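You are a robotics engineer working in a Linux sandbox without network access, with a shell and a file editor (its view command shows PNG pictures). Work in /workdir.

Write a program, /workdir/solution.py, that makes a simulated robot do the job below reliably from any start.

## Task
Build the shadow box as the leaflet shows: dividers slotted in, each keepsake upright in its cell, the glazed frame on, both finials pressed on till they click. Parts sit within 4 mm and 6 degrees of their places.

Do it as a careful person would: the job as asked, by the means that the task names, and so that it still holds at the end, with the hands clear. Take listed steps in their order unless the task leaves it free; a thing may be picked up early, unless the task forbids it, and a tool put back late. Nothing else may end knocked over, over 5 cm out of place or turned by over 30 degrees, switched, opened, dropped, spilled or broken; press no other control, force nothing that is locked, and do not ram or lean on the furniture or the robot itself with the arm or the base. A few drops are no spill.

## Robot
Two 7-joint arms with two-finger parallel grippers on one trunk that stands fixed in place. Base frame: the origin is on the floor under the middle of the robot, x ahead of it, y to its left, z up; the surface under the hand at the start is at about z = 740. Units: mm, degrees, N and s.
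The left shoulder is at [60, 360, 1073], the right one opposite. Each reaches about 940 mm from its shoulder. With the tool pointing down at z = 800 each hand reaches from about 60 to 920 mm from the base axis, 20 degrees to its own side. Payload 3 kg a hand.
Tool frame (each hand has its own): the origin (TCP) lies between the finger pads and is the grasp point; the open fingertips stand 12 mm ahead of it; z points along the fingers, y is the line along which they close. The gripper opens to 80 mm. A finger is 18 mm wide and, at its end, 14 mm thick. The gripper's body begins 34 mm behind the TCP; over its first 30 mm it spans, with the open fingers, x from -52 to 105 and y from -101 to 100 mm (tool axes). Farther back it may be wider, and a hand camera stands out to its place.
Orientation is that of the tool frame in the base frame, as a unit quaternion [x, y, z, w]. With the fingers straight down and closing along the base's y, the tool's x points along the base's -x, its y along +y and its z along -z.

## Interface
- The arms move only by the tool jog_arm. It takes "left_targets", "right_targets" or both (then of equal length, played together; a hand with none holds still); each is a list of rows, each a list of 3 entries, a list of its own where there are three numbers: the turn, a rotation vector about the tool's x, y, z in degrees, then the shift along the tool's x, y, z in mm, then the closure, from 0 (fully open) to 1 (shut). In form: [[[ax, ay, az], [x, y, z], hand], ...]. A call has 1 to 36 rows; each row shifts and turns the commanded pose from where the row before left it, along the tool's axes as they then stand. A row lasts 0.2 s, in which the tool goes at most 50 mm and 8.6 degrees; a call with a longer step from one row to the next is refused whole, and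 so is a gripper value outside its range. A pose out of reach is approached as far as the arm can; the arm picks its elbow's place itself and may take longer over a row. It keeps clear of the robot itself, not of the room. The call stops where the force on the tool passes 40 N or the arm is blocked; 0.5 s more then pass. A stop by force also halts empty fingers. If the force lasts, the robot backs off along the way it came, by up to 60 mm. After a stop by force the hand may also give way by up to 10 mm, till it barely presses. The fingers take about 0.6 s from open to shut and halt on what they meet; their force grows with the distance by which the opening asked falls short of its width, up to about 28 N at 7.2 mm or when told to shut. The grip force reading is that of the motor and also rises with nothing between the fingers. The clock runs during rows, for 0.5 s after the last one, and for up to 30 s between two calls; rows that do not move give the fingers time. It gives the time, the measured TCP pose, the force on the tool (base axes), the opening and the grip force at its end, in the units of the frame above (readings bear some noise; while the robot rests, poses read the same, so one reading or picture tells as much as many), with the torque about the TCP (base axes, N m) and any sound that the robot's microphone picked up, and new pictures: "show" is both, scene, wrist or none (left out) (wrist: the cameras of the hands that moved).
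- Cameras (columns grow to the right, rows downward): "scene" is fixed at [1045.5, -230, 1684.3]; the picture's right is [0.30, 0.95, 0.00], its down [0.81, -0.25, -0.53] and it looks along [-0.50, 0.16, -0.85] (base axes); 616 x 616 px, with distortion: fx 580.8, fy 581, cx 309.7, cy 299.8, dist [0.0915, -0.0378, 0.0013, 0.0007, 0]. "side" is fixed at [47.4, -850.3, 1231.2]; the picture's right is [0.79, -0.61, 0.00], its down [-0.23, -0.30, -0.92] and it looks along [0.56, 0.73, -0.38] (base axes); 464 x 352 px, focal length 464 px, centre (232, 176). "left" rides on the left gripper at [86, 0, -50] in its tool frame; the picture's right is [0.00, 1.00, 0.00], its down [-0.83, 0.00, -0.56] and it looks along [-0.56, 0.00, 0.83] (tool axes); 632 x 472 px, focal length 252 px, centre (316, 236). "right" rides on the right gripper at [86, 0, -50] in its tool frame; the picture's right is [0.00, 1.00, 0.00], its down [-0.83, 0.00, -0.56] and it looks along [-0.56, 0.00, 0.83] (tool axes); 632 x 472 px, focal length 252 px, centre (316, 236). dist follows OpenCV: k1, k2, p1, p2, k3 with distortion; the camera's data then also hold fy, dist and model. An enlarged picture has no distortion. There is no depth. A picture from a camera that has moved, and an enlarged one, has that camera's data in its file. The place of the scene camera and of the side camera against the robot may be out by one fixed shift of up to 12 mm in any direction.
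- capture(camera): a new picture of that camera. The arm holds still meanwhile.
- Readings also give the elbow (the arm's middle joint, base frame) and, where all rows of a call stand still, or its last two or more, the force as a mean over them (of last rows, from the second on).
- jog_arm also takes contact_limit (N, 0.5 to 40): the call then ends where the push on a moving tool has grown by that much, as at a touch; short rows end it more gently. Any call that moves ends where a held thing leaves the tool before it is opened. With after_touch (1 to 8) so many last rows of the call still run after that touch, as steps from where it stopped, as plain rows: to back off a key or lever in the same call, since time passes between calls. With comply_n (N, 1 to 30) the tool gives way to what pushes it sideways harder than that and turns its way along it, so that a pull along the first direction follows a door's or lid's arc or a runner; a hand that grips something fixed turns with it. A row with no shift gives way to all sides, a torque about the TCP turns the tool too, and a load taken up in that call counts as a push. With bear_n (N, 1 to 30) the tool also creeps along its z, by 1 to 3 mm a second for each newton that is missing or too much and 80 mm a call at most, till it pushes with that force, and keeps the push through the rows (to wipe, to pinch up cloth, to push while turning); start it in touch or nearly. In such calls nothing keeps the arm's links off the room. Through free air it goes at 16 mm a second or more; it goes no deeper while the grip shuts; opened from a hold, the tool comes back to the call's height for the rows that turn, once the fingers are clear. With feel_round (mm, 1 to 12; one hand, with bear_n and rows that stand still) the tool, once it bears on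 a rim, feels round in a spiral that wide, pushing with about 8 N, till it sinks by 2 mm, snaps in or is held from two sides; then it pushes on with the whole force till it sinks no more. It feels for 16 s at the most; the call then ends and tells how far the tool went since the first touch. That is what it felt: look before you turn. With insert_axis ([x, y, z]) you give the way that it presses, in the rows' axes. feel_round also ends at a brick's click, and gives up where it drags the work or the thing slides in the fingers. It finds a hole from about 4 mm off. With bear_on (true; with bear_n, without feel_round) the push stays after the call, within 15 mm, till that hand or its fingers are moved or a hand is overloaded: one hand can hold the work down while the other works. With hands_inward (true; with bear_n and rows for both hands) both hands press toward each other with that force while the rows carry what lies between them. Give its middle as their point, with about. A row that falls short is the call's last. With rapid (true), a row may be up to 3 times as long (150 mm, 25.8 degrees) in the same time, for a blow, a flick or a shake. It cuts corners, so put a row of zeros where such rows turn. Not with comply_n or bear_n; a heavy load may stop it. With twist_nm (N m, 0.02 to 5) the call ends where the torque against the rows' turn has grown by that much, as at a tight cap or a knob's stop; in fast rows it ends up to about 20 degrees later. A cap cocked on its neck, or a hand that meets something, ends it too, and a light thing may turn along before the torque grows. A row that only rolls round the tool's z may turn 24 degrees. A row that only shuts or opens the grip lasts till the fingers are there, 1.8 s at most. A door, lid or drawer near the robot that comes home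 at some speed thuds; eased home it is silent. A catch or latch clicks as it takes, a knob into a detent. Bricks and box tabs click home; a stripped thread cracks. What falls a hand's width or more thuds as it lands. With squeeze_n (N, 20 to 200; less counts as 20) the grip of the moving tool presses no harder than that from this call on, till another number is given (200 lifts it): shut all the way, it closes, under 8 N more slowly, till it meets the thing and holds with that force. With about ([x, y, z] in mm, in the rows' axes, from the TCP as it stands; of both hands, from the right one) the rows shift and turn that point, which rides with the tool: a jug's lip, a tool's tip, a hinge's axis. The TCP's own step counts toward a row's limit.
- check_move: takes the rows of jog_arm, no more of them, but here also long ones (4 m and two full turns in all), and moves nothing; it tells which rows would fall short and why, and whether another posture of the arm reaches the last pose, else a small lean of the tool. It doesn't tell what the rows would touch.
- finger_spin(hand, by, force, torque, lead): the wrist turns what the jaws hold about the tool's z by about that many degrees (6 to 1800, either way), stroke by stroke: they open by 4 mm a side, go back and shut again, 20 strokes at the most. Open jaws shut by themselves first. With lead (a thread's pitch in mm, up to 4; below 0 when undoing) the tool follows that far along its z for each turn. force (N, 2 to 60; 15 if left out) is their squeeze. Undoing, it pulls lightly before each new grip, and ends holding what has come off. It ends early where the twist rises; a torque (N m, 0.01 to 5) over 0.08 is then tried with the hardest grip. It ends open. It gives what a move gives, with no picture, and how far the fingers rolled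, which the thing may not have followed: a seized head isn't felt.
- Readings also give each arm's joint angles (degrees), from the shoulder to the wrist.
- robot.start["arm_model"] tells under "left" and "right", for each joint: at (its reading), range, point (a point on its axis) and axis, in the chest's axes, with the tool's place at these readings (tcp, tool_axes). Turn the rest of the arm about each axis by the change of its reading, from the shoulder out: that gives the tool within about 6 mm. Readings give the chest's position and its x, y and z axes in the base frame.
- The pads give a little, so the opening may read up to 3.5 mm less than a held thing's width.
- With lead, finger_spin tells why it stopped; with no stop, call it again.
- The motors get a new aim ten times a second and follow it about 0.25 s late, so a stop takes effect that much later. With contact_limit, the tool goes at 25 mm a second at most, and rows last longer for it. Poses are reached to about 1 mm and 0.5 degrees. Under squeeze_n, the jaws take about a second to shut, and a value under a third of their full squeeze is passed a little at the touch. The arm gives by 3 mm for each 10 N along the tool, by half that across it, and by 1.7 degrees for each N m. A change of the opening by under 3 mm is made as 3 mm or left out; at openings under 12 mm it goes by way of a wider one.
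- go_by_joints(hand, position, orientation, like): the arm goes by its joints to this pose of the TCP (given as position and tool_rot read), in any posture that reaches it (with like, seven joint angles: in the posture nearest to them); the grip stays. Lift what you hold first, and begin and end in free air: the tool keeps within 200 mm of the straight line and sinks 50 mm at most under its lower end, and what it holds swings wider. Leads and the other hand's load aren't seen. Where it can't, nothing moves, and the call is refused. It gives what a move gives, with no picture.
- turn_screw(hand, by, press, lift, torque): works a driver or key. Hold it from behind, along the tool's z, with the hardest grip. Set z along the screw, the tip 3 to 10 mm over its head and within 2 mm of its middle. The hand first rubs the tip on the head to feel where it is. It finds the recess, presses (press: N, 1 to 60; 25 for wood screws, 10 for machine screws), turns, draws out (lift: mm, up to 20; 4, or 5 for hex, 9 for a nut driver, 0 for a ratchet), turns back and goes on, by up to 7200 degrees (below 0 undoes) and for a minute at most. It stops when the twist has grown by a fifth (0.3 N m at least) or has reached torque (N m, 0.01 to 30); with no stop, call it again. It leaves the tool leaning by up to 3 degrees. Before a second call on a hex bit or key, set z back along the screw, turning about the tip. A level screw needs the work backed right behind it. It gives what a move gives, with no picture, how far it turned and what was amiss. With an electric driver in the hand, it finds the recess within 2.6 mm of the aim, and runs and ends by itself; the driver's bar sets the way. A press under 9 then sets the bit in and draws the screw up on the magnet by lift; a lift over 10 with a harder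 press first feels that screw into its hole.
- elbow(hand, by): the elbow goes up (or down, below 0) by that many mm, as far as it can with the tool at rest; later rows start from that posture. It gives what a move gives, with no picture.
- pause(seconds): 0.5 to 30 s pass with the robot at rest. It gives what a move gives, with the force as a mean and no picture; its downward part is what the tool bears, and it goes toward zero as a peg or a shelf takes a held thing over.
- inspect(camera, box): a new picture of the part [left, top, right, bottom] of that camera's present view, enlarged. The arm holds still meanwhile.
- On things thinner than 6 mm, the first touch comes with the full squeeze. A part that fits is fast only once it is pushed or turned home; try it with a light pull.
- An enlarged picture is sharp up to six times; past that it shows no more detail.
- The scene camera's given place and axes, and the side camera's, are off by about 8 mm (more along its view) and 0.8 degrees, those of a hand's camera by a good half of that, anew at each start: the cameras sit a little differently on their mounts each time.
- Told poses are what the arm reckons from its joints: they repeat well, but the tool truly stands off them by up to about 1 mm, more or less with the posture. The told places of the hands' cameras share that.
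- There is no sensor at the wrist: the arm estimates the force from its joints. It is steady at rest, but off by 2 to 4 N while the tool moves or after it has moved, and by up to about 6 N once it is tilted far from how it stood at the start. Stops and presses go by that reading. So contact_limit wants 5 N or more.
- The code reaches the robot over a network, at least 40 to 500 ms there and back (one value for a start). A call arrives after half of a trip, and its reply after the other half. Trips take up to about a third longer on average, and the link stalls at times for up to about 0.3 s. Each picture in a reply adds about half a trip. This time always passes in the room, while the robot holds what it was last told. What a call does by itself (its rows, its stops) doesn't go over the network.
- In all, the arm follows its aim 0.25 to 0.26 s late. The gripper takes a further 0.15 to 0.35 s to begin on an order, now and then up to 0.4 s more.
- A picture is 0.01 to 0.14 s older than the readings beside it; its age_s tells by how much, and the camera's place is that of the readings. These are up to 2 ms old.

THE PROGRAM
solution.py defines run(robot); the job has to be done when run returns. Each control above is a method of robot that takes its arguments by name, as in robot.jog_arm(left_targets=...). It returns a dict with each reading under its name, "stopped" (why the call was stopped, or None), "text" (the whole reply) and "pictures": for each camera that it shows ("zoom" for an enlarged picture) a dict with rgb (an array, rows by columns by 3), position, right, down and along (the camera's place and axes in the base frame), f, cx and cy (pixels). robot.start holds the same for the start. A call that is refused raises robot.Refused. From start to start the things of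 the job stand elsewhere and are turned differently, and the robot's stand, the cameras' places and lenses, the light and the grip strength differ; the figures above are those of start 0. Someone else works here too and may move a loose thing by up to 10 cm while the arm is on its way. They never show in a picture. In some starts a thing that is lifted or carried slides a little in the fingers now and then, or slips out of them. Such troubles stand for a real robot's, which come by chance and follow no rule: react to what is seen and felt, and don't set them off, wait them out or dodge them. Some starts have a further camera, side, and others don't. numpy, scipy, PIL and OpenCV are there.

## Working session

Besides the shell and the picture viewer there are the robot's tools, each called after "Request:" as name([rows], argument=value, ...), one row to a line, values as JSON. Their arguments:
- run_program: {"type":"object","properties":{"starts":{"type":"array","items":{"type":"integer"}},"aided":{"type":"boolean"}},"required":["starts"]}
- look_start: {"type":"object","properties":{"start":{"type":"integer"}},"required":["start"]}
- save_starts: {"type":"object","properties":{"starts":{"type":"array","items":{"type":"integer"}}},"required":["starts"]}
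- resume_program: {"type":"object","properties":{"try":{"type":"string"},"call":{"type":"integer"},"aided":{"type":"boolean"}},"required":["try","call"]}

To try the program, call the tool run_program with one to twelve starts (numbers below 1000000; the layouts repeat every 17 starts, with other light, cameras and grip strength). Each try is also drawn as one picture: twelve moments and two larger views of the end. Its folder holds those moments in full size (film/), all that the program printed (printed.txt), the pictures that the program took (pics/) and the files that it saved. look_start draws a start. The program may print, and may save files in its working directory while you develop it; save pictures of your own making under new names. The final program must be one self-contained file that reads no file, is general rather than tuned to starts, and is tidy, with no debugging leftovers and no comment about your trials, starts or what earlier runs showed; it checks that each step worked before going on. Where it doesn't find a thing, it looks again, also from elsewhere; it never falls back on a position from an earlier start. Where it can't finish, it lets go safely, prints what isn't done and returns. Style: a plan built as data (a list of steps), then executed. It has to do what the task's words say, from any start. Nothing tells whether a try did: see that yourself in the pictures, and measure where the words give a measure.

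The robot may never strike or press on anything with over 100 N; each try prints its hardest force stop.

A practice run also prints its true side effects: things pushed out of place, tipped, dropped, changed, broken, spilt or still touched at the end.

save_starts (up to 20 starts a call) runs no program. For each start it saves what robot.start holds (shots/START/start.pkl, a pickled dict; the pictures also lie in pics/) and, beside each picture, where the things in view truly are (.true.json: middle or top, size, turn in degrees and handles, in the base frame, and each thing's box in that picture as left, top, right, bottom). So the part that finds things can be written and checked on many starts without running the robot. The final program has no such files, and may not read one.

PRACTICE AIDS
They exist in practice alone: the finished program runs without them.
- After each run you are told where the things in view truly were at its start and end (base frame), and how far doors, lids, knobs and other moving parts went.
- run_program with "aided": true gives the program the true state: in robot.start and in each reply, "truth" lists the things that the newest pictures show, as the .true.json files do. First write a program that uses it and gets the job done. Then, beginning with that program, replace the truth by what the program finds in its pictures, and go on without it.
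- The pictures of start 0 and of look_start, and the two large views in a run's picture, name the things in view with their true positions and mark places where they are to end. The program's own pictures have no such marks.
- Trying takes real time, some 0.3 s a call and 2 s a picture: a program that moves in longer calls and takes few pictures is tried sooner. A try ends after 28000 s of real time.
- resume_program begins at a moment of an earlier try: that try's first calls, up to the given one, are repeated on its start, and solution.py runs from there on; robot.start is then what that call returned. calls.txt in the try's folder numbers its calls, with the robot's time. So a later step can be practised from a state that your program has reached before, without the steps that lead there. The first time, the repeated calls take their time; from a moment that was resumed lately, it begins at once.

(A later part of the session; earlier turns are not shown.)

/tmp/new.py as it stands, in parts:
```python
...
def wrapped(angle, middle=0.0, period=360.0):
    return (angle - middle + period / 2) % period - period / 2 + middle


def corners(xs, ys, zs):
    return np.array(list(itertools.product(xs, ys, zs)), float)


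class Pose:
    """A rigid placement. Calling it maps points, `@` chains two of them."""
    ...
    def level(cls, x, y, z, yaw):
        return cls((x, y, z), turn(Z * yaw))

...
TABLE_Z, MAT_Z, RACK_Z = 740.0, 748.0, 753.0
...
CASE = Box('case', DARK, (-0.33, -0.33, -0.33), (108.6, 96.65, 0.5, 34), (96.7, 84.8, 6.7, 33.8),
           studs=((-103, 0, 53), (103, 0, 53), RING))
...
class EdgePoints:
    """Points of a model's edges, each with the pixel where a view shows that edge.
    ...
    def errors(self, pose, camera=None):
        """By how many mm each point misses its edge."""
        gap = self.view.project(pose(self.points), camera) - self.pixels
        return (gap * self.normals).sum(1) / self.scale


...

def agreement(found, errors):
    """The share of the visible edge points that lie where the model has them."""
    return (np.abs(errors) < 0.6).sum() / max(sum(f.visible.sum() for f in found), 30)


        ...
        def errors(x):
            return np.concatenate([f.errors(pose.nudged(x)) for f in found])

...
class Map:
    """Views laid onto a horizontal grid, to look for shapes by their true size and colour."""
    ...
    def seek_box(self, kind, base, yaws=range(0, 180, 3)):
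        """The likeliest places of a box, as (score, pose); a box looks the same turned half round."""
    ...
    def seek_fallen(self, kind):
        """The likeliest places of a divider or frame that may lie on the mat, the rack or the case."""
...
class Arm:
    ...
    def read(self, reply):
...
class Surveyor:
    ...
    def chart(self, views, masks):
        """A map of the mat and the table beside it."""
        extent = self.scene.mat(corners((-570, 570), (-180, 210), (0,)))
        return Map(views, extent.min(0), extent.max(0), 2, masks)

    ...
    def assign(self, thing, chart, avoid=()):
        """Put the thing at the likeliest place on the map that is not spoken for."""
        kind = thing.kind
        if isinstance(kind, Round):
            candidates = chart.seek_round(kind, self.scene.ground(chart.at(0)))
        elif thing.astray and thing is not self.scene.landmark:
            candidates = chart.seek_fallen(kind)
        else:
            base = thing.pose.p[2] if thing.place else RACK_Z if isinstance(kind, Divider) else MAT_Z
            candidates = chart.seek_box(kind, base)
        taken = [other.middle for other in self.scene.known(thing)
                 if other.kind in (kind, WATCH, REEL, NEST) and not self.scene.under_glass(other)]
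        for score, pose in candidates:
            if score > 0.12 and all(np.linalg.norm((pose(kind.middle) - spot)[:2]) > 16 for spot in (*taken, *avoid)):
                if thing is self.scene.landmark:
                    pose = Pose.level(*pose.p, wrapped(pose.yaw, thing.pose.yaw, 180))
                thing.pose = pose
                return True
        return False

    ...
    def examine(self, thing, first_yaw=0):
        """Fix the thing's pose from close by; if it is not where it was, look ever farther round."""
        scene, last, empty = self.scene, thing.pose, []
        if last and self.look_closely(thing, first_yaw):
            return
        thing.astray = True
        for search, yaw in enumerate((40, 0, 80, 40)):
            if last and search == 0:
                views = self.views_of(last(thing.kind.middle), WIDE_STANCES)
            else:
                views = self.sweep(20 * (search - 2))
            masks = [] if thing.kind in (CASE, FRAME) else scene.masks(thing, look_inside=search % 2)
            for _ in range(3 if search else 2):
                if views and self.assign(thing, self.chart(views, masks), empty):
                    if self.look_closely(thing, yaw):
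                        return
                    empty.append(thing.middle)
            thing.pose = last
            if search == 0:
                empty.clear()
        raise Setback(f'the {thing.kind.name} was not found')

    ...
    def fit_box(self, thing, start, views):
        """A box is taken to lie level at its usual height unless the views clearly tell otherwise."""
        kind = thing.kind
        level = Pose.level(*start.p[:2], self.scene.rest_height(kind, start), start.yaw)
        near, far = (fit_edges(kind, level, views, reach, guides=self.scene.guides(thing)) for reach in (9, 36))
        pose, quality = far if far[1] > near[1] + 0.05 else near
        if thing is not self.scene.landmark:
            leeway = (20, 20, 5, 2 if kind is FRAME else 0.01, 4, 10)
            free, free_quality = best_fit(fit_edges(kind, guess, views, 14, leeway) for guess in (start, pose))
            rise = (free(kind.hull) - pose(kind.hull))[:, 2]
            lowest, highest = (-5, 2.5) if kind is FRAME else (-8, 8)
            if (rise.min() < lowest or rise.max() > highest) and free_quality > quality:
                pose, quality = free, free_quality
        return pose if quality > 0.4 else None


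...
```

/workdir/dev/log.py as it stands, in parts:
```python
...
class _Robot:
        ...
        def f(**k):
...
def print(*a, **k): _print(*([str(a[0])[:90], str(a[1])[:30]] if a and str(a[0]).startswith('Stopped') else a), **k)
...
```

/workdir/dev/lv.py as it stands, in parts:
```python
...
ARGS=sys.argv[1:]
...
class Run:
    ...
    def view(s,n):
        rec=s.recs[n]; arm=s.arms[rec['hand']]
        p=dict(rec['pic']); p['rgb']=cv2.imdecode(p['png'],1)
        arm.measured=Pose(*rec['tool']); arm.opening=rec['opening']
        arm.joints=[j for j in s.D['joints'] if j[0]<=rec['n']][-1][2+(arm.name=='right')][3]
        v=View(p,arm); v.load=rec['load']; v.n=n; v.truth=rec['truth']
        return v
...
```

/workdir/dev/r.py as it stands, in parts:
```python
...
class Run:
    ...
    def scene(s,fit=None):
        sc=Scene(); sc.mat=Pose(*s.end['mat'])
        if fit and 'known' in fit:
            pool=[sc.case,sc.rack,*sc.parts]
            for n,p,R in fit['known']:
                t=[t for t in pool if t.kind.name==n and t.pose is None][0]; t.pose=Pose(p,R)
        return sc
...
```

```bash
cd /workdir; cat dev/mk.py; cat dev/lg.sh; cat dev/lv.py; cat dev/t_acc.py; cat dev/log.py
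```

```text
"""mk.py [final] | [run:first:last[:call] ...]: assemble solution.py"""
import sys, glob, pickle, re
import numpy as np
s = ''.join(open(n).read() for n in sorted(glob.glob('/workdir/src/p*.py')))
if sys.argv[1:] != ['final']:
    d = open('/workdir/dev/log.py').read(); R = []
    for spec in sys.argv[1:]:
        run, first, last, *call = spec.split(':'); first, last = int(first), int(last)
        states = pickle.load(open(f'/workdir/runs/{run}/log.pkl', 'rb'))['states']; n, st = states[first]; n = int(call[0]) if call else n
        line = [l for l in open(f'/workdir/runs/{run}/calls.txt') if re.match(rf'\s*{n}\b', l)][0]; print(run, 'resume at call', n, '|', line.strip()[:70])
        R.append((np.array([float(re.findall(r'\d+\.\d+', line)[0])]), first, last, n, st, states.get(13, (0, st))[1]['things'][15][0]))
    if R: d = d.replace('#RESUME#', f'RESUME = {pickle.dumps(R)!r}')
    s += d
open('/workdir/solution.py', 'w').write(s); compile(s, 'solution.py', 'exec')
#!/bin/bash
# lg.sh run from to [width]
awk -F'[][]' -v a=$2 -v b=$3 '$2>=a && $2<=b' /workdir/runs/$1/log.txt | sed "s/{'contact_limit': 7}/CL/; s/true tilt/tt/; s/stopped in row [0-9]* ([a-z]* hand)//; s/TOUCH.*\"/TOUCH/" | tr -s ' ' | cut -c1-${4:-190}
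"""load logged views"""
import sys, glob, pickle, os
ARGS=sys.argv[1:]
sys.argv=[sys.argv[0],'x','/tmp/new.py']
sys.path.insert(0,'/workdir/dev')
from t_233 import *
from multiprocessing import Pool
np.set_printoptions(suppress=True,precision=2,linewidth=220)
st=pickle.load(open('/workdir/shots/233/start.pkl','rb'))
A.joint_axes=Arm.joint_axes
class Run:
    def __init__(s,name,recal=True):
        s.D=D=pickle.load(open(f'/workdir/runs/{name}/log.pkl','rb')); s.recs={r['n']:r for r in D['views'] if r['n']>0}
        s.arms={h:A(h) for h in ('left','right')}
        for h,a in s.arms.items():
            e=D['end']['arms'][h]; a.model=st['arm_model'][h]; a.mount=Pose(*e[:2]); a.white_balance=e[2]; a.zeros=e[3] if len(e)>3 else np.zeros(7)
            if len(e)==3 and recal:
                own=[s.view(r['n']) for r in [r for r in s.recs.values() if r['hand']==h and r['pic']['f']>260][:5]]
                _,q,a.mount,a.zeros=calibrate(a,Pose(*D['states'][0][1]['things'][0][0]),own)
    def view(s,n):
        rec=s.recs[n]; arm=s.arms[rec['hand']]
        p=dict(rec['pic']); p['rgb']=cv2.imdecode(p['png'],1)
        arm.measured=Pose(*rec['tool']); arm.opening=rec['opening']
        arm.joints=[j for j in s.D['joints'] if j[0]<=rec['n']][-1][2+(arm.name=='right')][3]
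        v=View(p,arm); v.load=rec['load']; v.n=n; v.truth=rec['truth']
        return v
def overlay(views,kind,pose,name,span=1.2):
    ims=[]
    for w in views:
        im=cv2.resize(w.raw,None,fx=1.5,fy=1.5).clip(0,255).astype(np.uint8).copy()
        f=EdgePoints(w,kind,pose,span); e=f.errors(pose)
        for a,b,_ in box_edges(kind,pose.inverse(w.camera.p)):
            pa,pb=(w.project(pose(np.array([a,b])))+0.5)*1.5-0.5
            cv2.line(im,tuple((pa*16).astype(int)),tuple((pb*16).astype(int)),(0,200,255),1,cv2.LINE_AA,4)
        for p,er in zip(f.pixels,e):
            cv2.circle(im,tuple((((p+0.5)*1.5-0.5)*16).astype(int)),24,(0,255,0) if abs(er)<0.6 else (255,0,0),-1,cv2.LINE_AA,4)
        ims.append(im)
    Image.fromarray(np.hstack(ims)).save(name)
import sys; sys.path.insert(0,'/workdir/dev')
from lv import *
def measures(kind,pose,views):
    out={}
    for span,tol in ((1.2,0.6),(1.8,1.3),(3,1.5),(3,2)):
        found=[EdgePoints(v,kind,pose,span) for v in views]
        e=np.concatenate([f.errors(pose) for f in found]); ok=np.abs(e)<tol
        out[f'{span}/{tol}']=ok.sum()/max(sum(f.visible.sum() for f in found),30)
        if span==3:
            pts=np.vstack([f.points for f in found])[ok]; rel=pts[:,:2]/kind.half
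            side=np.abs(rel).argmax(1)*2+(rel[np.arange(len(rel)),np.abs(rel).argmax(1)]>0)
            out[f'{span}/{tol} side']=np.bincount(side,minlength=4).min()/(60*len(views))
    return out
def one(name):
    cv2.setNumThreads(1)
    if not os.path.exists(f'runs/{name}/log.pkl'): return []
    r=Run(name); rng=np.random.default_rng(0); res=[]; seen=set()
    home=Pose(*r.D['states'][0][1]['things'][0][0])
    fs=[]
    for f in r.D['fits']:
        if f['kind']=='case' and len(f['views'])==2 and tuple(f['views']) not in seen: seen.add(tuple(f['views'])); fs.append(f)
    if name=='073_start233': fs=fs[:4]+[f for f in fs if f['views'][0]>620][:16]
    for i,f in enumerate(fs):
        vs=[r.view(n) for n in f['views']]
        p,q=fit_edges(CASE,Pose(*f['end']),vs,3)
        if abs(wrapped(p.yaw-home.yaw,0,180))>20: continue
        res.append((name,f['views'],'right',measures(CASE,p,vs)))
        if i%3==0:
            for what,g in (('turned',p@Pose.level(*rng.uniform(-15,15,2),0,90)),('shifted',p@Pose(np.eye(3)[rng.integers(2)]*rng.choice([-1,1])*rng.uniform(20,100)))):
                w,q=fit_edges(CASE,g,vs,int(rng.choice([9,36])))
                if what=='turned' or np.linalg.norm(w.p-p.p)>5: res.append((name,f['views'],what,measures(CASE,w,vs)))
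    return res
if __name__=='__main__':
    with Pool(2) as p: res=sum(p.map(one,ARGS,1),[])
    pickle.dump(res,open('/tmp/acc.pkl','wb'))
    for k in res[0][3]:
        print(k,*[f"{w} n={len(a)} {np.percentile(a,[0,1,5,50] if w=='right' else [50,95,99,100])}" for w in ('right','turned','shifted') for a in [[x[3][k] for x in res if x[2]==w]]])
    for x in sorted((x for x in res if x[2]=='right'),key=lambda x:x[3]['3/2 side'])[:8]: print(x[:2],np.array(list(x[3].values())))


# ================================================================ DEV ONLY
import pickle, time, traceback, functools
np.set_printoptions(suppress=True, precision=1, linewidth=200)
_J = []; _F = None; _T = {}; _N = [0, 0.0]; _V = []; _SUM = []
def _log(*a): print(f'[{_N[0]}]', *a, file=_F, flush=True)
def _P(p): return 'None' if p is None else f'{p.p} yaw {p.yaw:.1f} tilt {p.tilt:.1f}'
class _Robot:
    def __init__(s, r): s._r = r; s.start = r.start; s.Refused = r.Refused; s._note(r.start)
    def _note(s, r):
        if r.get('truth'):
            _T['now'] = r['truth']
    def __getattr__(s, n):
        def f(**k):
            try: r = getattr(s._r, n)(**k)
            except s.Refused as e: _log('      REFUSED', n, str(e)[:300]); _SUM.append('REFUSED'); _N[0] += 1; raise
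            _N[0] += 1; s._note(r)
            extra = [l.replace('the force on the tool changed by as much as was asked; the commanded pose now lies on the ', 'TOUCH ')[:300] for l in r['text'].split('\n') if not l.startswith(('left_', 'right_', 'chest', 'time_s', 'stops so')) and 'joints allow' not in l and l.strip()]
            if n == 'go_by_joints': _log('      UNWIND', _J[-1][2 + (k['hand'] == 'right')][3], r[k['hand'] + '_joint angles'], r[k['hand'] + '_position'], extra); _SUM.append('U')
            if n in ('jog_arm', 'elbow', 'go_by_joints'): _J.append((_N[0], n, *[(r[h + '_position'], r[h + '_tool_rot'], r[h + '_elbow'], r[h + '_joint angles']) for h in ('left', 'right')]))
            if n == 'elbow': _log('      elbow', k, _J[-2][2 + (k['hand'] == 'right')][2], r[k['hand'] + '_elbow'], extra)
            if any('leant' in e for e in extra) and 'LEANT' not in _SUM: _SUM.append('LEANT')
            if n == 'jog_arm':
                h = 'left' if 'left_targets' in k else 'right'; o = {a: b for a, b in k.items() if 'targets' not in a}
                if extra or o: _log('      jog', h, o, r[h + '_position'], 'F', r[h + '_ft_force'], 'w', r[h + '_gripper_width'], extra)
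            elif n == 'check_move' and any('short' in x for x in r): _log('      check', r['text'][:160].replace('\n', ' '))
            return r
        return f
_KEY = {'ink bottle': 'bottle', 'watch face': 'watch', 'cotton reel': 'reel', 'china knob': 'knob', 'glazed frame': 'frame', 'long divider': 'teal', 'short divider': 'yellow'}
def _truth(kind, pose):
    ts = [t for t in _T.get('now', []) if _KEY.get(kind.name, kind.name) in t['name']]
    if not ts or pose is None: return ''
    m = pose(kind.middle if kind is not CASE else (0, 9.5, 26.5)); t = min(ts, key=lambda t: np.linalg.norm(m - t['centre']))
    return f"ERR {m - t['centre']} true tilt {t['tilt']} yaw {t['yaw']}"
def _wrap(owner, name, after=None, before=None):
    old = owner[name] if isinstance(owner, dict) else getattr(owner, name)
    def new(*a, **k):
        if before: before(*a, **k)
        r = old(*a, **k)
        if after: after(r, *a, **k)
        return r
    if isinstance(owner, dict): owner[name] = new
    else: setattr(owner, name, new)
def _vinit(r, v, picture, arm):
    p = dict(picture); p['png'] = cv2.imencode('.png', p.pop('rgb'))[1]; v.n = _N[0]
    v.rec = dict(pic=p, n=_N[0], hand=arm.name, tool=(v.tool.p, v.tool.R), opening=v.opening, load=v.load, truth=_T.get('now')); _V.append(v.rec)
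_wrap(View, '__init__', _vinit)
_wrap(Setback, '__init__', lambda r, s, *a: (_log('  SETBACK', *a), _SUM.append(f'{_N[0]}:' + str(a[0]).replace('the ', '')[:40])))
_wrap(globals(), 'calibrate', lambda r, arm, *a: _log('  calibrate', arm.name, _P(r[0]), f'q {r[1]:.2f}', r[2].p, r[3].round(2).tolist()))
_FITS = []
def _fe(r, kind, pose, views, reach, *a, **k):
    _log('    edges', kind.name, [v.n for v in views], 'shift', r[0].p - pose.p, f'{r[0].yaw - pose.yaw:.2f} tilt {r[0].tilt:.1f} q {r[1]:.2f}', _truth(kind, r[0]))
    _FITS.append(dict(kind=kind.name, start=(pose.p, pose.R), end=(r[0].p, r[0].R), views=[v.n for v in views], reach=reach))
_wrap(globals(), 'fit_edges', _fe)
def _fr(r, patches, pose, reach, *a):
    kind = patches[0].kind
    _log('    round', kind.name, [p.view.n for p in patches], 'shift', r(kind.middle) - pose(kind.middle), f'tilt {r.tilt:.0f} like', np.array([p.likeness(r) for p in patches]), _truth(kind, r))
    _FITS.append(dict(kind=kind.name, start=(pose.p, pose.R), end=(r.p, r.R), views=[p.view.n for p in patches], reach=reach, known=[(t.kind.name, t.pose.p, t.pose.R) for t in _T['b'].scene.known()]))
_wrap(globals(), 'fit_round', _fr)
def _fd(r, patches, pose):
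    kind = patches[0].kind
    _log('    divider', kind.name, [p.view.n for p in patches], 'shift', r(kind.middle) - pose(kind.middle), _P(r), 'like', np.array([p.likeness(r) for p in patches]), _truth(kind, r))
_wrap(globals(), 'fit_fallen', _fd)
_wrap(Builder, 'take_over', lambda r, s, t, tr: _log('  handed', [(a.name, a.elbow, a.joints) for a in s.arms]), lambda s, t, tr: _SUM.append(f'{_N[0]}:relay'))
_wrap(Surveyor, '__init__', lambda r, s, *a: _T.__setitem__('b', s))
_wrap(Surveyor, 'assign', lambda r, s, t, *a: _log('  assign', t.kind.name, r, _P(t.pose)))
_wrap(Builder, 'slide', before=lambda s, t, g: (_log('  SLIDE', t.kind.name, g - t.pose.p), _SUM.append(f'{_N[0]}:slide')))
_wrap(Builder, 'set_aside', before=lambda s, t, *a: (_log('  ASIDE', t.kind.name), _SUM.append(f'{_N[0]}:aside {t.kind.name}')))
_wrap(Surveyor, 'examine', lambda r, s, t, *a, **k: _log('  examined', t.kind.name, _P(t.pose), _truth(t.kind, t.pose)))
_wrap(Builder, 'misplacement', lambda r, s, t, p: _log('  misplacement', np.array(r)))
def _state(s):
    return dict(arms={a.name: (a.mount.p, a.mount.R, a.white_balance, a.zeros) for a in s.arms}, mat=s.scene.mat and (s.scene.mat.p, s.scene.mat.R),
                things=[[q and (q.p, q.R) for q in (t.pose, t.place)] for t in (s.scene.case, s.scene.rack, *s.scene.parts)])
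_STATES = {}
def _step(s, step):
    i = PLAN.index(step) if step in PLAN else 13; _log('STEP', i, step)
    if i in _STATES: _SUM.append(f'{_N[0]}:redo {step.kind.name[:6]}')
    _STATES.setdefault(i, (_N[0], _state(s)))
_wrap(Surveyor, 'shift_of', lambda r, s, t, v: _log('    shift_of', t.kind.name, r[:2] if r[2] < 9 else 'UNSEEN'))
_wrap(Surveyor, 'settle', lambda r, s, k, ps, p: _log('    settle', len(ps), _P(r), 'up ratio', round(evidence(ps, r) / (1e-9 + evidence(ps, p)), 3)))
_wrap(Builder, 'carry_out', before=_step)
_wrap(Builder, 'pick_up', lambda r, s, t, tr: _log('  picked', f'w {tr.arm.opening}', 'short', tr.arm.load.pose.inverse.p - tr.grip.pose.p),
      lambda s, t, tr: _log('  transfer', tr.arm.name, f'cost {tr.cost:.1f} open {tr.opening} drop {tr.drop}', 'grip', tr.grip.pose.p, 'pick', tr.pick.p, tr.arm.attitude(tr.pick), 'put', tr.put.p, tr.arm.attitude(tr.put)))
_wrap(Builder, 'align', lambda r, s, arm, g: _log('    align', arm.measured.p - g.p, (arm.attitude(arm.measured) - arm.attitude(g)).round(2).tolist(), 'aim', arm.aim.p - g.p))
def _final(rb):
    b = _T['b']; T = rb.capture(camera='scene')['truth']; c = [t for t in T if 'case' in t['name']]
    if not c or not b.scene.case.pose: return _SUM.insert(0, 'NO CASE SEEN')
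    c = c[0]; C = Pose.level(*c['centre'][:2], 748, wrapped(c['yaw'], b.scene.case.pose.yaw, 180)) @ Pose((0, -9.5, 0)); out = []
    for st in PLAN:
        g = (C @ st.place)(st.kind.middle); ts = [t for t in T if _KEY.get(st.kind.name, st.kind.name) in t['name']]
        if not ts: out.append(st.kind.name[:6] + '?'); continue
        t = min(ts, key=lambda t: np.linalg.norm(g - t['centre'])); e = t['centre'] - g
        _log('FINAL', st.kind.name, e, t['tilt'])
        if 2.5 < np.linalg.norm(e) < 60 or (t['tilt'] > 3 and np.linalg.norm(e) < 60): out.append(f"{st.kind.name[:6]}{e}t{t['tilt']}")
    _SUM.insert(0, 'FINAL ' + ' '.join(out))
_run = run
_print = print
def print(*a, **k): _print(*([str(a[0])[:90], str(a[1])[:30]] if a and str(a[0]).startswith('Stopped') else a), **k)
RESUME = None
#RESUME#
def run(robot):
    global _F, PLAN
    _F = open('log.txt', 'w'); t0 = time.time(); _T['now'] = None; _T.pop('now')
    if RESUME:
        _, first, LAST, n, st, HOME = min(pickle.loads(RESUME), key=lambda r: np.abs(r[0] - np.r_[robot.start['time_s'], robot.start['left_position'], robot.start['right_position']][:len(r[0])]).sum()); _N[0] = n
        def bearings(s):
            for a in s.arms: a.mount = Pose(*st['arms'][a.name][:2]); a.white_balance = st['arms'][a.name][2]; a.zeros = (*st['arms'][a.name], np.zeros(7))[3]
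            s.scene.mat = Pose(*st['mat'])
            for t, (p, q) in zip((s.scene.case, s.scene.rack, *s.scene.parts), st['things']): t.pose, t.place = p and Pose(*p), q and Pose(*q)
            s.todo = PLAN[first:LAST + 1]; s.scene.frame.home = Pose(*HOME) if HOME else None
            if 'HOOK' in globals(): HOOK(s)
        Surveyor.get_bearings = bearings
    try:
        rb = _Robot(robot)
        if RESUME: rb.start = dict(robot.pause(seconds=0.5), pictures={h: robot.capture(camera=h)['pictures'][h] for h in ('left', 'right')})
        _run(rb)
        if 'now' in _T: _final(rb)
    except Exception: _log(traceback.format_exc()); print(traceback.format_exc()[-600:])
    finally:
        pickle.dump(dict(views=_V, joints=_J, fits=_FITS, states=_STATES, end=_state(_T['b'])), open('log.pkl', 'wb'))
        print(f'{time.time() - t0:.0f}s cpu {time.process_time():.0f}s n {_N[0]}', '; '.join(_SUM)[:330])
```

```bash
cd /workdir; wc -l runs/073_start233/log.txt; cut -c1-200 runs/073_start233/log.txt | tail -120
```

```text
1138 runs/073_start233/log.txt
[2034]   examined case [499.6   2.  748. ] yaw -93.7 tilt 0.0 ERR [0.1 0.4 0.5] true tilt 0 yaw -94.0
[2041]     round nest [2037, 2039, 2041] shift [-0.7  0.4  0.5] tilt 2 like [1.8 1.9 1.8] ERR [ 0.4  0.9 -0.2] true tilt 0 yaw 15.0
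[2041]     settle 3 [562.5  64.9 754. ] yaw 0.0 tilt 0.0 up ratio 0.986
[2041]   examined nest [562.7  64.8 753.7] yaw 0.0 tilt 0.0 ERR [ 0.7  0.8 -0.3] true tilt 0 yaw 15.0
[2041]   misplacement [176.9   0.3]
[2041]   misplacement [176.9   0.3]
[2047]     edges case [2045, 2047] shift [ 0.4 -0.1 -0. ] -0.11 tilt 0.0 q 0.47 ERR [0.5 0.2 0.5] true tilt 0 yaw -94.0
[2047]     edges case [2045, 2047] shift [ 0.4 -0.1 -0. ] -0.11 tilt 0.0 q 0.46 ERR [0.4 0.2 0.5] true tilt 0 yaw -94.0
[2047]   transfer left cost 13.2 open 29.6 drop 0 grip [ 0.  0. 27.] pick [562.7  64.8 780.7] [ 0.  0.  0. 36.] put [437.4 -60.1 781. ] [-0.  -0.   0.  -3.7]
[2052]     align [ 0.4 -0.7  0.2] [0.0, 0.0, 0.0, 0.0] aim [0. 0. 0.]
[2053]     shift_of nest [-0.6  1.1]
[2054]       jog left {'contact_limit': 7} [562.9, 65.1, 781.1] F [0.6, -0.3, 0.3] w 29.6 []
[2056]   picked w 15.1 short [0.3 0.  0.5]
[2058]     edges case [2058] shift [ 0.5  0.3 -0.5] -0.21 tilt 0.0 q 0.80 ERR [0.9 0.5 0. ] true tilt 0 yaw -94.0
[2063]     align [ 0.2 -0.2 -0.1] [0.13, 0.34, -0.0, -0.29] aim [0. 0. 0.]
[2064]       jog left {'contact_limit': 7} [438.8, -60.8, 805.7] F [-0.6, 1.1, 0.7] w 15.1 ["stopped in row 4 (left hand): TOUCH row's line, as far along as the tool got"]
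[2065]       jog left {'contact_limit': 12} [436.8, -60.0, 805.6] F [1.3, 1.5, 3.0] w 15.1 []
[2066]       jog left {'contact_limit': 12} [438.0, -59.8, 805.6] F [0.5, -0.6, 7.7] w 15.1 []
[2067]       jog left {'contact_limit': 7} [437.9, -59.6, 805.1] F [-0.9, 0.0, -0.1] w 15.1 ["stopped in row 3 (left hand): TOUCH row's line, as far along as the tool got"]
[2068]       jog left {'contact_limit': 12} [437.6, -60.1, 805.1] F [-0.4, 0.1, -0.3] w 15.1 []
[2069]       jog left {'contact_limit': 12} [437.3, -59.8, 804.7] F [-1.5, 1.3, 7.9] w 15.1 []
[2070]       jog left {'contact_limit': 7} [437.3, -59.8, 804.7] F [-0.3, -0.7, 1.0] w 15.1 ["stopped in row 2 (left hand): TOUCH row's line, as far along as the tool got"]
[2070]   SETBACK the nest would not go down
[2076]     align [ 0.3  0.2 -0.2] [-0.14, 0.07, 0.0, 0.0] aim [0. 0. 0.]
[2077]       jog left {'contact_limit': 7} [563.1, 65.5, 780.1] F [-0.2, 0.6, -0.1] w 15.1 []
[2086]     edges case [2084, 2086] shift [-0.5  0.2 -0. ] 0.12 tilt 0.0 q 0.39 ERR [0.  0.5 0.5] true tilt 0 yaw -94.0
[2086]     edges case [2084, 2086] shift [-0.5  0.2 -0. ] 0.09 tilt 0.0 q 0.38 ERR [-0.   0.5  0.5] true tilt 0 yaw -94.0
[2091]   assign case True [480.5   4.4 748. ] yaw 177.0 tilt 0.0
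[2096]     edges case [2094, 2096] shift [ 7.5 -0.8 -0. ] -1.06 tilt 0.0 q 0.39 ERR [-21.7  -6.9   0.5] true tilt 0 yaw -94.0
[2096]     edges case [2094, 2096] shift [18.4 -1.6 -0. ] -1.10 tilt 0.0 q 0.25 ERR [-10.8  -7.7   0.5] true tilt 0 yaw -94.0
[2096]   assign case True [ 538.5 -241.6  748. ] yaw 180.0 tilt 0.0
[2103]     edges case [2101, 2103] shift [-0.5 -5.5 -0. ] -0.18 tilt 0.0 q 0.13 ERR [  28.9 -257.6    0.5] true tilt 0 yaw -94.0
[2103]     edges case [2101, 2103] shift [ -0.6 -22.4  -0. ] -0.16 tilt 0.0 q 0.17 ERR [  28.9 -274.5    0.5] true tilt 0 yaw -94.0
[2129]   assign case True [494.5   0.4 748. ] yaw -93.0 tilt 0.0
[2134]     edges case [2132, 2134] shift [ 4.1  1.7 -0. ] -1.23 tilt 0.0 q 0.50 ERR [-0.9  0.3  0.5] true tilt 0 yaw -94.0
[2134]     edges case [2132, 2134] shift [ 4.1  1.7 -0. ] -1.23 tilt 0.0 q 0.50 ERR [-0.9  0.3  0.5] true tilt 0 yaw -94.0
[2134]   examined case [498.6   2.  748. ] yaw -94.2 tilt 0.0 ERR [-0.9  0.3  0.5] true tilt 0 yaw -94.0
[2141]     round nest [2137, 2139, 2141] shift [-1.3  0.1  1.9] tilt 1 like [2.  2.  1.7] ERR [-0.5  1.4  0.5] true tilt 0 yaw 17.0
[2141]     settle 3 [561.6  65.5 754. ] yaw 0.0 tilt 0.0 up ratio 0.985
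[2141]   examined nest [561.4  65.4 754.3] yaw 0.0 tilt 0.0 ERR [-0.6  1.4  0.3] true tilt 0 yaw 17.0
[2141]   misplacement [177.1   0.3]
[2141]   misplacement [177.1   0.3]
[2141]   ASIDE nest
[2141]   SETBACK no hand can get at the nest
[2148]     edges case [2146, 2148] shift [ 0.7 -0.1 -0. ] 0.34 tilt 0.0 q 0.38 ERR [-0.2  0.3  0.5] true tilt 0 yaw -94.0
[2148]     edges case [2146, 2148] shift [ 0.7 -0.1 -0. ] 0.33 tilt 0.0 q 0.39 ERR [-0.2  0.3  0.5] true tilt 0 yaw -94.0
[2153]   assign case True [480.5   2.4 748. ] yaw 177.0 tilt 0.0
[2158]     edges case [2156, 2158] shift [7.4 1.2 0. ] -1.02 tilt 0.0 q 0.39 ERR [-21.8  -6.9   0.5] true tilt 0 yaw -94.0
[2158]     edges case [2156, 2158] shift [18.2  0.5 -0. ] -1.12 tilt 0.0 q 0.23 ERR [-11.   -7.6   0.5] true tilt 0 yaw -94.0
[2158]   assign case True [ 538.5 -241.6  748. ] yaw 180.0 tilt 0.0
[2165]     edges case [2163, 2165] shift [-0.4 -2.4  0. ] -0.25 tilt 0.0 q 0.12 ERR [  29.  -254.6    0.5] true tilt 0 yaw -94.0
[2165]     edges case [2163, 2165] shift [ -0.5 -22.7  -0. ] -0.17 tilt 0.0 q 0.17 ERR [  28.9 -274.9    0.5] true tilt 0 yaw -94.0
[2191]   assign case True [494.5   0.4 748. ] yaw -93.0 tilt 0.0
[2196]     edges case [2194, 2196] shift [4.3 1.8 0. ] -1.24 tilt 0.0 q 0.44 ERR [-0.7  0.5  0.5] true tilt 0 yaw -94.0
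[2196]     edges case [2194, 2196] shift [4.3 1.8 0. ] -1.23 tilt 0.0 q 0.44 ERR [-0.7  0.5  0.5] true tilt 0 yaw -94.0
[2196]   examined case [498.8   2.2 748. ] yaw -94.2 tilt 0.0 ERR [-0.7  0.5  0.5] true tilt 0 yaw -94.0
[2203]     round nest [2199, 2201, 2203] shift [ 1.2 -1.2 -0.9] tilt 2 like [2.  2.  1.8] ERR [ 0.7  0.2 -0.6] true tilt 0 yaw 17.0
[2203]     settle 3 [562.5  64.3 754. ] yaw 0.0 tilt 0.0 up ratio 0.987
[2203]   examined nest [562.5  64.3 754. ] yaw 0.0 tilt 0.0 ERR [ 0.5  0.3 -0. ] true tilt 0 yaw 17.0
[2203]   misplacement [176.8   0. ]
[2203]   misplacement [176.8   0. ]
[2209]     edges case [2207, 2209] shift [ 1.2 -0.1 -0. ] 0.59 tilt 0.0 q 0.40 ERR [0.5 0.5 0.5] true tilt 0 yaw -94.0
[2209]     edges case [2207, 2209] shift [ 1.1 -0.1 -0. ] 0.61 tilt 0.0 q 0.41 ERR [0.4 0.5 0.5] true tilt 0 yaw -94.0
[2209]   transfer left cost 15.9 open 29.6 drop 0 grip [ 0.  0. 27.] pick [562.5  64.3 781. ] [ 0.  0.  0. 36.] put [436.1 -59.4 781. ] [-0.   0.   0.  -4.2]
[2213]     align [ 0.2 -0.2 -0.1] [0.14, -0.07, 0.0, 0.0] aim [0. 0. 0.]
[2214]     shift_of nest [-1.5  1.3]
[2215]       jog left {'contact_limit': 7} [562.8, 64.3, 780.7] F [0.2, -1.4, 1.0] w 29.3 []
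[2217]   picked w 15.1 short [ 0.2  0.  -0.1]
[2219]     edges case [2219] shift [ 0.5 -0.  -0.6] -0.29 tilt 0.0 q 0.78 ERR [ 0.9  0.4 -0.1] true tilt 0 yaw -94.0
[2221]     align [ 0.1 -0.   0.1] [0.22, -0.35, 0.0, 0.32] aim [0. 0. 0.]
[2222]       jog left {'contact_limit': 7} [438.2, -60.1, 805.6] F [-0.7, -1.3, -0.1] w 15.1 ["stopped in row 4 (left hand): TOUCH row's line, as far along as the tool got"]
[2223]       jog left {'contact_limit': 12} [438.1, -60.9, 805.6] F [-0.3, 0.2, 0.5] w 15.1 []
[2224]       jog left {'contact_limit': 12} [438.5, -60.3, 805.4] F [-1.0, -0.8, 6.1] w 15.1 []
[2225]       jog left {'contact_limit': 7} [438.5, -60.0, 804.9] F [0.4, -0.8, -0.1] w 15.1 ["stopped in row 3 (left hand): TOUCH row's line, as far along as the tool got"]
[2226]       jog left {'contact_limit': 12} [438.0, -60.9, 804.9] F [-0.7, -0.5, 2.8] w 15.1 []
[2227]       jog left {'contact_limit': 12} [437.7, -59.9, 804.6] F [-2.4, 1.5, 6.4] w 15.1 []
[2228]       jog left {'contact_limit': 7} [437.7, -59.8, 804.6] F [-2.0, 0.3, 2.3] w 15.1 ["stopped in row 3 (left hand): TOUCH row's line, as far along as the tool got"]
[2228]   SETBACK the nest would not go down
[2232]     align [-0.2  0.1  0.3] [-0.22, -0.07, 0.0, 0.25] aim [0. 0. 0.]
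[2233]       jog left {'contact_limit': 7} [562.9, 64.2, 780.3] F [1.4, -0.7, 0.6] w 15.1 []
[2242]     edges case [2240, 2242] shift [-0.2 -0.  -0. ] -0.07 tilt 0.0 q 0.42 ERR [0.2 0.5 0.5] true tilt 0 yaw -94.0
[2242]     edges case [2240, 2242] shift [-0.2 -0.  -0. ] -0.08 tilt 0.0 q 0.42 ERR [0.2 0.5 0.5] true tilt 0 yaw -94.0
[2242]   examined case [499.8   2.1 748. ] yaw -93.7 tilt 0.0 ERR [0.2 0.5 0.5] true tilt 0 yaw -94.0
[2249]     round nest [2245, 2247, 2249] shift [0.1 0.5 0.1] tilt 0 like [1.8 2.  1.8] ERR [ 0.8  1.5 -0.5] true tilt 0 yaw 18.0
[2249]     settle 3 [562.7  64.4 754. ] yaw 0.0 tilt 0.0 up ratio 0.98
[2249]   examined nest [562.8  64.5 753.6] yaw 0.0 tilt 0.0 ERR [ 0.8  1.5 -0.4] true tilt 0 yaw 18.0
[2249]   misplacement [176.6   0.4]
[2249]   misplacement [176.6   0.4]
[2255]     edges case [2253, 2255] shift [ 0.3  0.2 -0. ] -0.06 tilt 0.0 q 0.42 ERR [0.5 0.6 0.5] true tilt 0 yaw -94.0
[2255]     edges case [2253, 2255] shift [ 0.3  0.2 -0. ] -0.08 tilt 0.0 q 0.41 ERR [0.6 0.7 0.5] true tilt 0 yaw -94.0
[2255]   transfer left cost 15.5 open 29.6 drop 0 grip [-1.3  0.  27.6] pick [561.7  64.1 781.2] [ 2.5 -7.6  0.  18. ] put [436.4 -59.9 781.6] [-0.5 -8.   0.  -3.7]
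[2257]     align [ 0.4 -0.   0.1] [0.14, -0.11, 0.0, -0.0] aim [0. 0. 0.]
[2258]     shift_of nest [0.7 1.1]
[2259]       jog left {'contact_limit': 7} [560.3, 63.2, 794.3] F [0.0, -1.2, 0.2] w 30.2 ["stopped in row 4 (left hand): TOUCH row's line, as far along as the tool got"]
[2260]       jog left {'contact_limit': 7} [560.2, 63.4, 794.3] F [0.5, -0.1, -0.1] w 30.2 ["stopped in row 3 (left hand): TOUCH row's line, as far along as the tool got"]
[2260]   SETBACK the fingers met something on their way to the nest
[2267]     edges case [2265, 2267] shift [ 0.1 -0.1 -0. ] -0.03 tilt 0.0 q 0.38 ERR [0.6 0.5 0.5] true tilt 0 yaw -94.0
[2267]     edges case [2265, 2267] shift [ 0.1 -0.1 -0. ] -0.02 tilt 0.0 q 0.38 ERR [0.6 0.5 0.5] true tilt 0 yaw -94.0
[2272]   assign case True [480.5   2.4 748. ] yaw 177.0 tilt 0.0
[2277]     edges case [2275, 2277] shift [ 7.6  1.2 -0. ] -1.07 tilt 0.0 q 0.37 ERR [-21.6  -6.9   0.5] true tilt 0 yaw -94.0
[2277]     edges case [2275, 2277] shift [18.2  0.5 -0. ] -1.16 tilt 0.0 q 0.24 ERR [-11.   -7.6   0.5] true tilt 0 yaw -94.0
[2277]   assign case True [ 538.5 -241.6  748. ] yaw 180.0 tilt 0.0
[2281]   SETBACK the right hand fell short
[2283]   SETBACK the right hand fell short
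[2288] FINAL long divider [-0.5  1.4 -0.5] 0
[2288] FINAL long divider [-0.6  0.3 -0.5] 0
[2288] FINAL short divider [-0.2  0.3 -0.5] 0
[2288] FINAL short divider [-0.8  0.4 -0.5] 0
[2288] FINAL ink bottle [-105.8  139.2   -0.5] 0
[2288] FINAL watch face [-115.4    7.4   -0.5] 0
[2288] FINAL cotton reel [-124.  -123.5   -0.5] 0
[2288] FINAL thimble [ 18.1 130.2   0. ] 0
[2288] FINAL rose [-1.5 -1.7  0.2] 0
[2288] FINAL toadstool [  -8.1 -131.5    0. ] 0
[2288] FINAL nest [124.9 123.1   0. ] 0
[2288] FINAL china knob [-30.7 177.3  -6.5] 0
[2288] FINAL cog [-89.3 242.5  -6. ] 0
[2288] FINAL glazed frame [  10.5 -276.7  -33.8] 0
[2288] FINAL finial [-137.3  101.1  -47. ] 0
[2288] FINAL finial [-151.7 -104.4  -47. ] 0
```

```bash
cd /workdir; cp -r src /tmp/src_before_074; python - <<'E'
import re
def sub(path, old, new):
    s = open(path).read(); assert s.count(old) == 1, (path, old, s.count(old)); open(path, 'w').write(s.replace(old, new))
sub('src/p3_vision.py', '''def agreement(found, errors):
    """The share of the visible edge points that lie where the model has them."""
    return (np.abs(errors) < 0.6).sum() / max(sum(f.visible.sum() for f in found), 30)
''', '''def agreement(found, errors, tolerance=0.6):
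    """The share of the visible edge points that lie where the model has them."""
    return (np.abs(errors) < tolerance).sum() / max(sum(f.visible.sum() for f in found), 30)


def rough_agreement(kind, pose, views):
    """The same with room for a camera's errors: it tells a true fit from a chance one, not a good from a fair."""
    found = [EdgePoints(view, kind, pose, 1.8) for view in views]
    return agreement(found, np.concatenate([f.errors(pose) for f in found]), 1.3)
''')
sub('src/p8_looking.py', '''        return pose if quality > 0.4 else None''', '''        convincing = rough_agreement(kind, pose, views) > 0.7 if kind is CASE else quality > 0.4
        return pose if convincing else None''')
sub('src/p8_looking.py', '''        elif thing.astray and thing is not self.scene.landmark:
            candidates = chart.seek_fallen(kind)
        else:
            base = thing.pose.p[2] if thing.place else RACK_Z if isinstance(kind, Divider) else MAT_Z
            candidates = chart.seek_box(kind, base)
''', '''        elif thing is self.scene.landmark:      # it is nearly square, and a shove turns it but little
            candidates = chart.seek_box(kind, thing.pose.p[2], thing.pose.yaw + np.arange(-42, 43, 3))
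        elif thing.astray:
            candidates = chart.seek_fallen(kind)
        else:
            candidates = chart.seek_box(kind, RACK_Z if isinstance(kind, Divider) else MAT_Z)
''')
sub('src/p8_looking.py', '''                if thing is self.scene.landmark:
                    pose = Pose.level(*pose.p, wrapped(pose.yaw, thing.pose.yaw, 180))
''', '')
sub('src/p8_looking.py', '''                    empty.append(thing.middle)
            thing.pose = last
''', '''                    empty.append(thing.middle)
                    thing.pose = last
''')
E
python dev/mk.py final; cp solution.py /tmp/new.py; cp final_063.py solution.py; diff -r /tmp/src_before_074 src; grep -n "assign case\|assign glazed" runs/0[4-7]*/log.txt | grep -v "073_start233" | awk -F: '{print $1}' | sort | uniq -c | sort -rn | head; cat dev/t_233.py | head -40
```

```text
diff -r /tmp/src_before_074/p3_vision.py src/p3_vision.py
151c151
< def agreement(found, errors):
---
> def agreement(found, errors, tolerance=0.6):
153c153,159
<     return (np.abs(errors) < 0.6).sum() / max(sum(f.visible.sum() for f in found), 30)
---
>     return (np.abs(errors) < tolerance).sum() / max(sum(f.visible.sum() for f in found), 30)
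> 
> 
> def rough_agreement(kind, pose, views):
>     """The same with room for a camera's errors: it tells a true fit from a chance one, not a good from a fair."""
>     found = [EdgePoints(view, kind, pose, 1.8) for view in views]
>     return agreement(found, np.concatenate([f.errors(pose) for f in found]), 1.3)
diff -r /tmp/src_before_074/p8_looking.py src/p8_looking.py
219c219,221
<         elif thing.astray and thing is not self.scene.landmark:
---
>         elif thing is self.scene.landmark:      # it is nearly square, and a shove turns it but little
>             candidates = chart.seek_box(kind, thing.pose.p[2], thing.pose.yaw + np.arange(-42, 43, 3))
>         elif thing.astray:
222,223c224
<             base = thing.pose.p[2] if thing.place else RACK_Z if isinstance(kind, Divider) else MAT_Z
<             candidates = chart.seek_box(kind, base)
---
>             candidates = chart.seek_box(kind, RACK_Z if isinstance(kind, Divider) else MAT_Z)
228,229d228
<                 if thing is self.scene.landmark:
<                     pose = Pose.level(*pose.p, wrapped(pose.yaw, thing.pose.yaw, 180))
253c252
<             thing.pose = last
---
>                     thing.pose = last
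365c364,365
<         return pose if quality > 0.4 else None
---
>         convincing = rough_agreement(kind, pose, views) > 0.7 if kind is CASE else quality > 0.4
>         return pose if convincing else None
    110 runs/065_start223/log.txt
     23 runs/042_start180/log.txt
      2 runs/062_start210/log.txt
      1 runs/073_start203/log.txt
      1 runs/072_start233/log.txt
      1 runs/065_start228/log.txt
      1 runs/065_start226/log.txt
      1 runs/065_start219/log.txt
      1 runs/062_start216/log.txt
      1 runs/062_start215/log.txt
import sys, json, glob, types
sys.path.insert(0,'/workdir')
import numpy as np
from PIL import Image
import importlib.util
spec=importlib.util.spec_from_file_location('S', sys.argv[2] if len(sys.argv)>2 else '/workdir/solution.py'); S=importlib.util.module_from_spec(spec); sys.modules['S']=S; spec.loader.exec_module(S)
from S import *
Rl=np.stack([(0,1,0),(-0.83,0,-0.56),(-0.56,0,0.83)],1).astype(float); u,_,v=np.linalg.svd(Rl)
LENS=Pose((86,0,-50),u@v)
class A:
    def __init__(s,name): s.name=name; s.mount=Pose(); s.white_balance=np.ones(3,np.float32); s.opening=80; s.measured=Pose()
    def load_hulls(s): return []
def load(f,arm):
    d=json.load(open(f[:-4]+'.json')); d={k:(np.array(v) if isinstance(v,list) else v) for k,v in d.items()}
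    d['rgb']=np.array(Image.open(f).convert('RGB'))
    w=View(d,arm); w.tool=w.told@LENS.inverse
    return w
def bearings(views,arms):
    score, mat = Map(views, (200, -650), (950, 650), 5).seek_box(MAT, TABLE_Z, range(84, 97, 3))[0]
    points = mat(corners(range(-400, 401, 8), range(-150, 151, 8), (MAT.height,)))
    for arm in arms:
        colours = np.vstack([view.sample(view.raw * view.clear_of()[..., None], view.project(points)) for view in views if view.arm is arm])
        arm.white_balance = 1 / np.nanmedian(colours / (colours.mean(1, keepdims=True) + 1e-3), 0)
    extent = mat(corners((-570, 570), (-180, 210), (0,)))
    return score,mat,Map(views, extent.min(0), extent.max(0), 2, [])
if __name__=='__main__':
    fs=[f for f in sorted(glob.glob(f'runs/{sys.argv[1]}/pics/*.png')) if not f.split('/')[-1].startswith('000')]
    for r in range(3):
        g=fs[9*r:9*r+9]
        L,R=A('left'),A('right')
        views=[load(f,L if 'left' in f else R) for f in g[:4]]
        score,mat,chart=bearings(views,[L,R])
        print('mat',round(score,2),mat.p.round(),round(mat.yaw), L.white_balance,R.white_balance)
        c=chart.seek_box(CASE,MAT_Z)
        print([(round(float(s),2),p.p.round(),round(p.yaw)) for s,p in c])
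        lay=chart.layers(CASE.paint,MAT_Z+CASE.height)
        Image.fromarray((np.nan_to_num(np.vstack(list(lay)),nan=0.3)*255).astype(np.uint8)).save(f'/tmp/lay{r}.png')
        own=[load(f,R) for f in g[4:]]
        for guess in [c[0][1]@Pose.level(0,0,0,y) for y in (0,90)]+[Pose.level(489.5,0,MAT_Z,-90)]:
            case,q,m=calibrate(R,guess,own)
```

```bash
cd /workdir; cat > dev/t_refind.py <<'E'
import sys; sys.path.insert(0,'/workdir/dev')
from lv import *
def one(name):
    cv2.setNumThreads(1)
    r=Run(name); out=[]
    mat=Pose(*r.D['end']['mat']); ext=mat(corners((-570,570),(-180,210),(0,)))
    lines=open(f'runs/{name}/log.txt').read().split('\n')
    ns=sorted({int(l[1:l.index(']')]) for l in lines if 'assign case' in l})
    all_n=sorted(r.recs)
    for n in ns[:14]:
        prev=[m for m in all_n if m<=n and r.recs[m]['pic']['f']<260][-2:]
        if not prev or prev[-1]<n-1: continue
        vs=[r.view(m) for m in prev]
        t=[t for v in vs for t in (v.truth or []) if 'case' in t['name']]
        if not t: continue
        t=t[0]; home=Pose(*r.D['states'][0][1]['things'][0][0])
        true=Pose.level(*t['centre'][:2],748,wrapped(t['yaw'],home.yaw,180))@Pose((0,-9.5,0))
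        c=Map(vs,ext.min(0),ext.max(0),2,[]).seek_box(CASE,748,true.yaw+5+np.arange(-42,43,3))
        out.append(f"{name} {prev} "+' | '.join(f"{s:.2f} {(p.p-true.p)[:2].round()} {wrapped(p.yaw-true.yaw):.0f}" for s,p in c))
    return out
if __name__=='__main__':
    with Pool(2) as p:
        for o in p.map(one,ARGS,1): print('\n'.join(o))
E
python dev/t_refind.py 073_start233 065_start223 062_start210 065_start228 2>&1 | tail -40
```

```text
073_start233 [148, 150] 0.42 [2. 5.] -1 | 0.30 [-170.    3.] -1 | 0.26 [-170.  -23.] 2
073_start233 [210, 212] 0.48 [1. 7.] 2 | 0.31 [-171.    1.] 2 | 0.29 [ 1. 53.] -1
073_start233 [274, 276] 0.48 [-0.  5.] -1 | 0.31 [-172.    1.] 2 | 0.30 [ -2. -45.] -1
073_start233 [336, 338] 0.48 [1. 7.] -1 | 0.32 [-171.    1.] 2 | 0.29 [ -1. -43.] -1
073_start233 [401, 403] 0.49 [-0.  7.] -1 | 0.31 [-172.    1.] 2 | 0.30 [ -2. -43.] -1
073_start233 [465, 467] 0.47 [1. 8.] -1 | 0.31 [-173.    6.] 2 | 0.28 [ 3. 54.] -1
073_start233 [529, 531] 0.48 [2. 8.] 2 | 0.31 [-172.    8.] 2 | 0.29 [ -0. -42.] 2
073_start233 [593, 595] 0.48 [2. 7.] -1 | 0.31 [-172.    7.] 2 | 0.28 [ -0. -45.] 2
073_start233 [957, 959] 0.34 [2. 2.] -1 | 0.24 [-170.   12.] -1 | 0.24 [  2. -46.] 2
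073_start233 [990, 992] 0.39 [-0.  2.] -1 | 0.26 [ -2. -46.] -1 | 0.25 [-170.   12.] -1
073_start233 [1169, 1171] 0.34 [2. 4.] -1 | 0.24 [ -6. -42.] -4 | 0.23 [-170.   12.] -1
```

```bash
cd /workdir; python dev/mk.py
```

```text
(no output)
```

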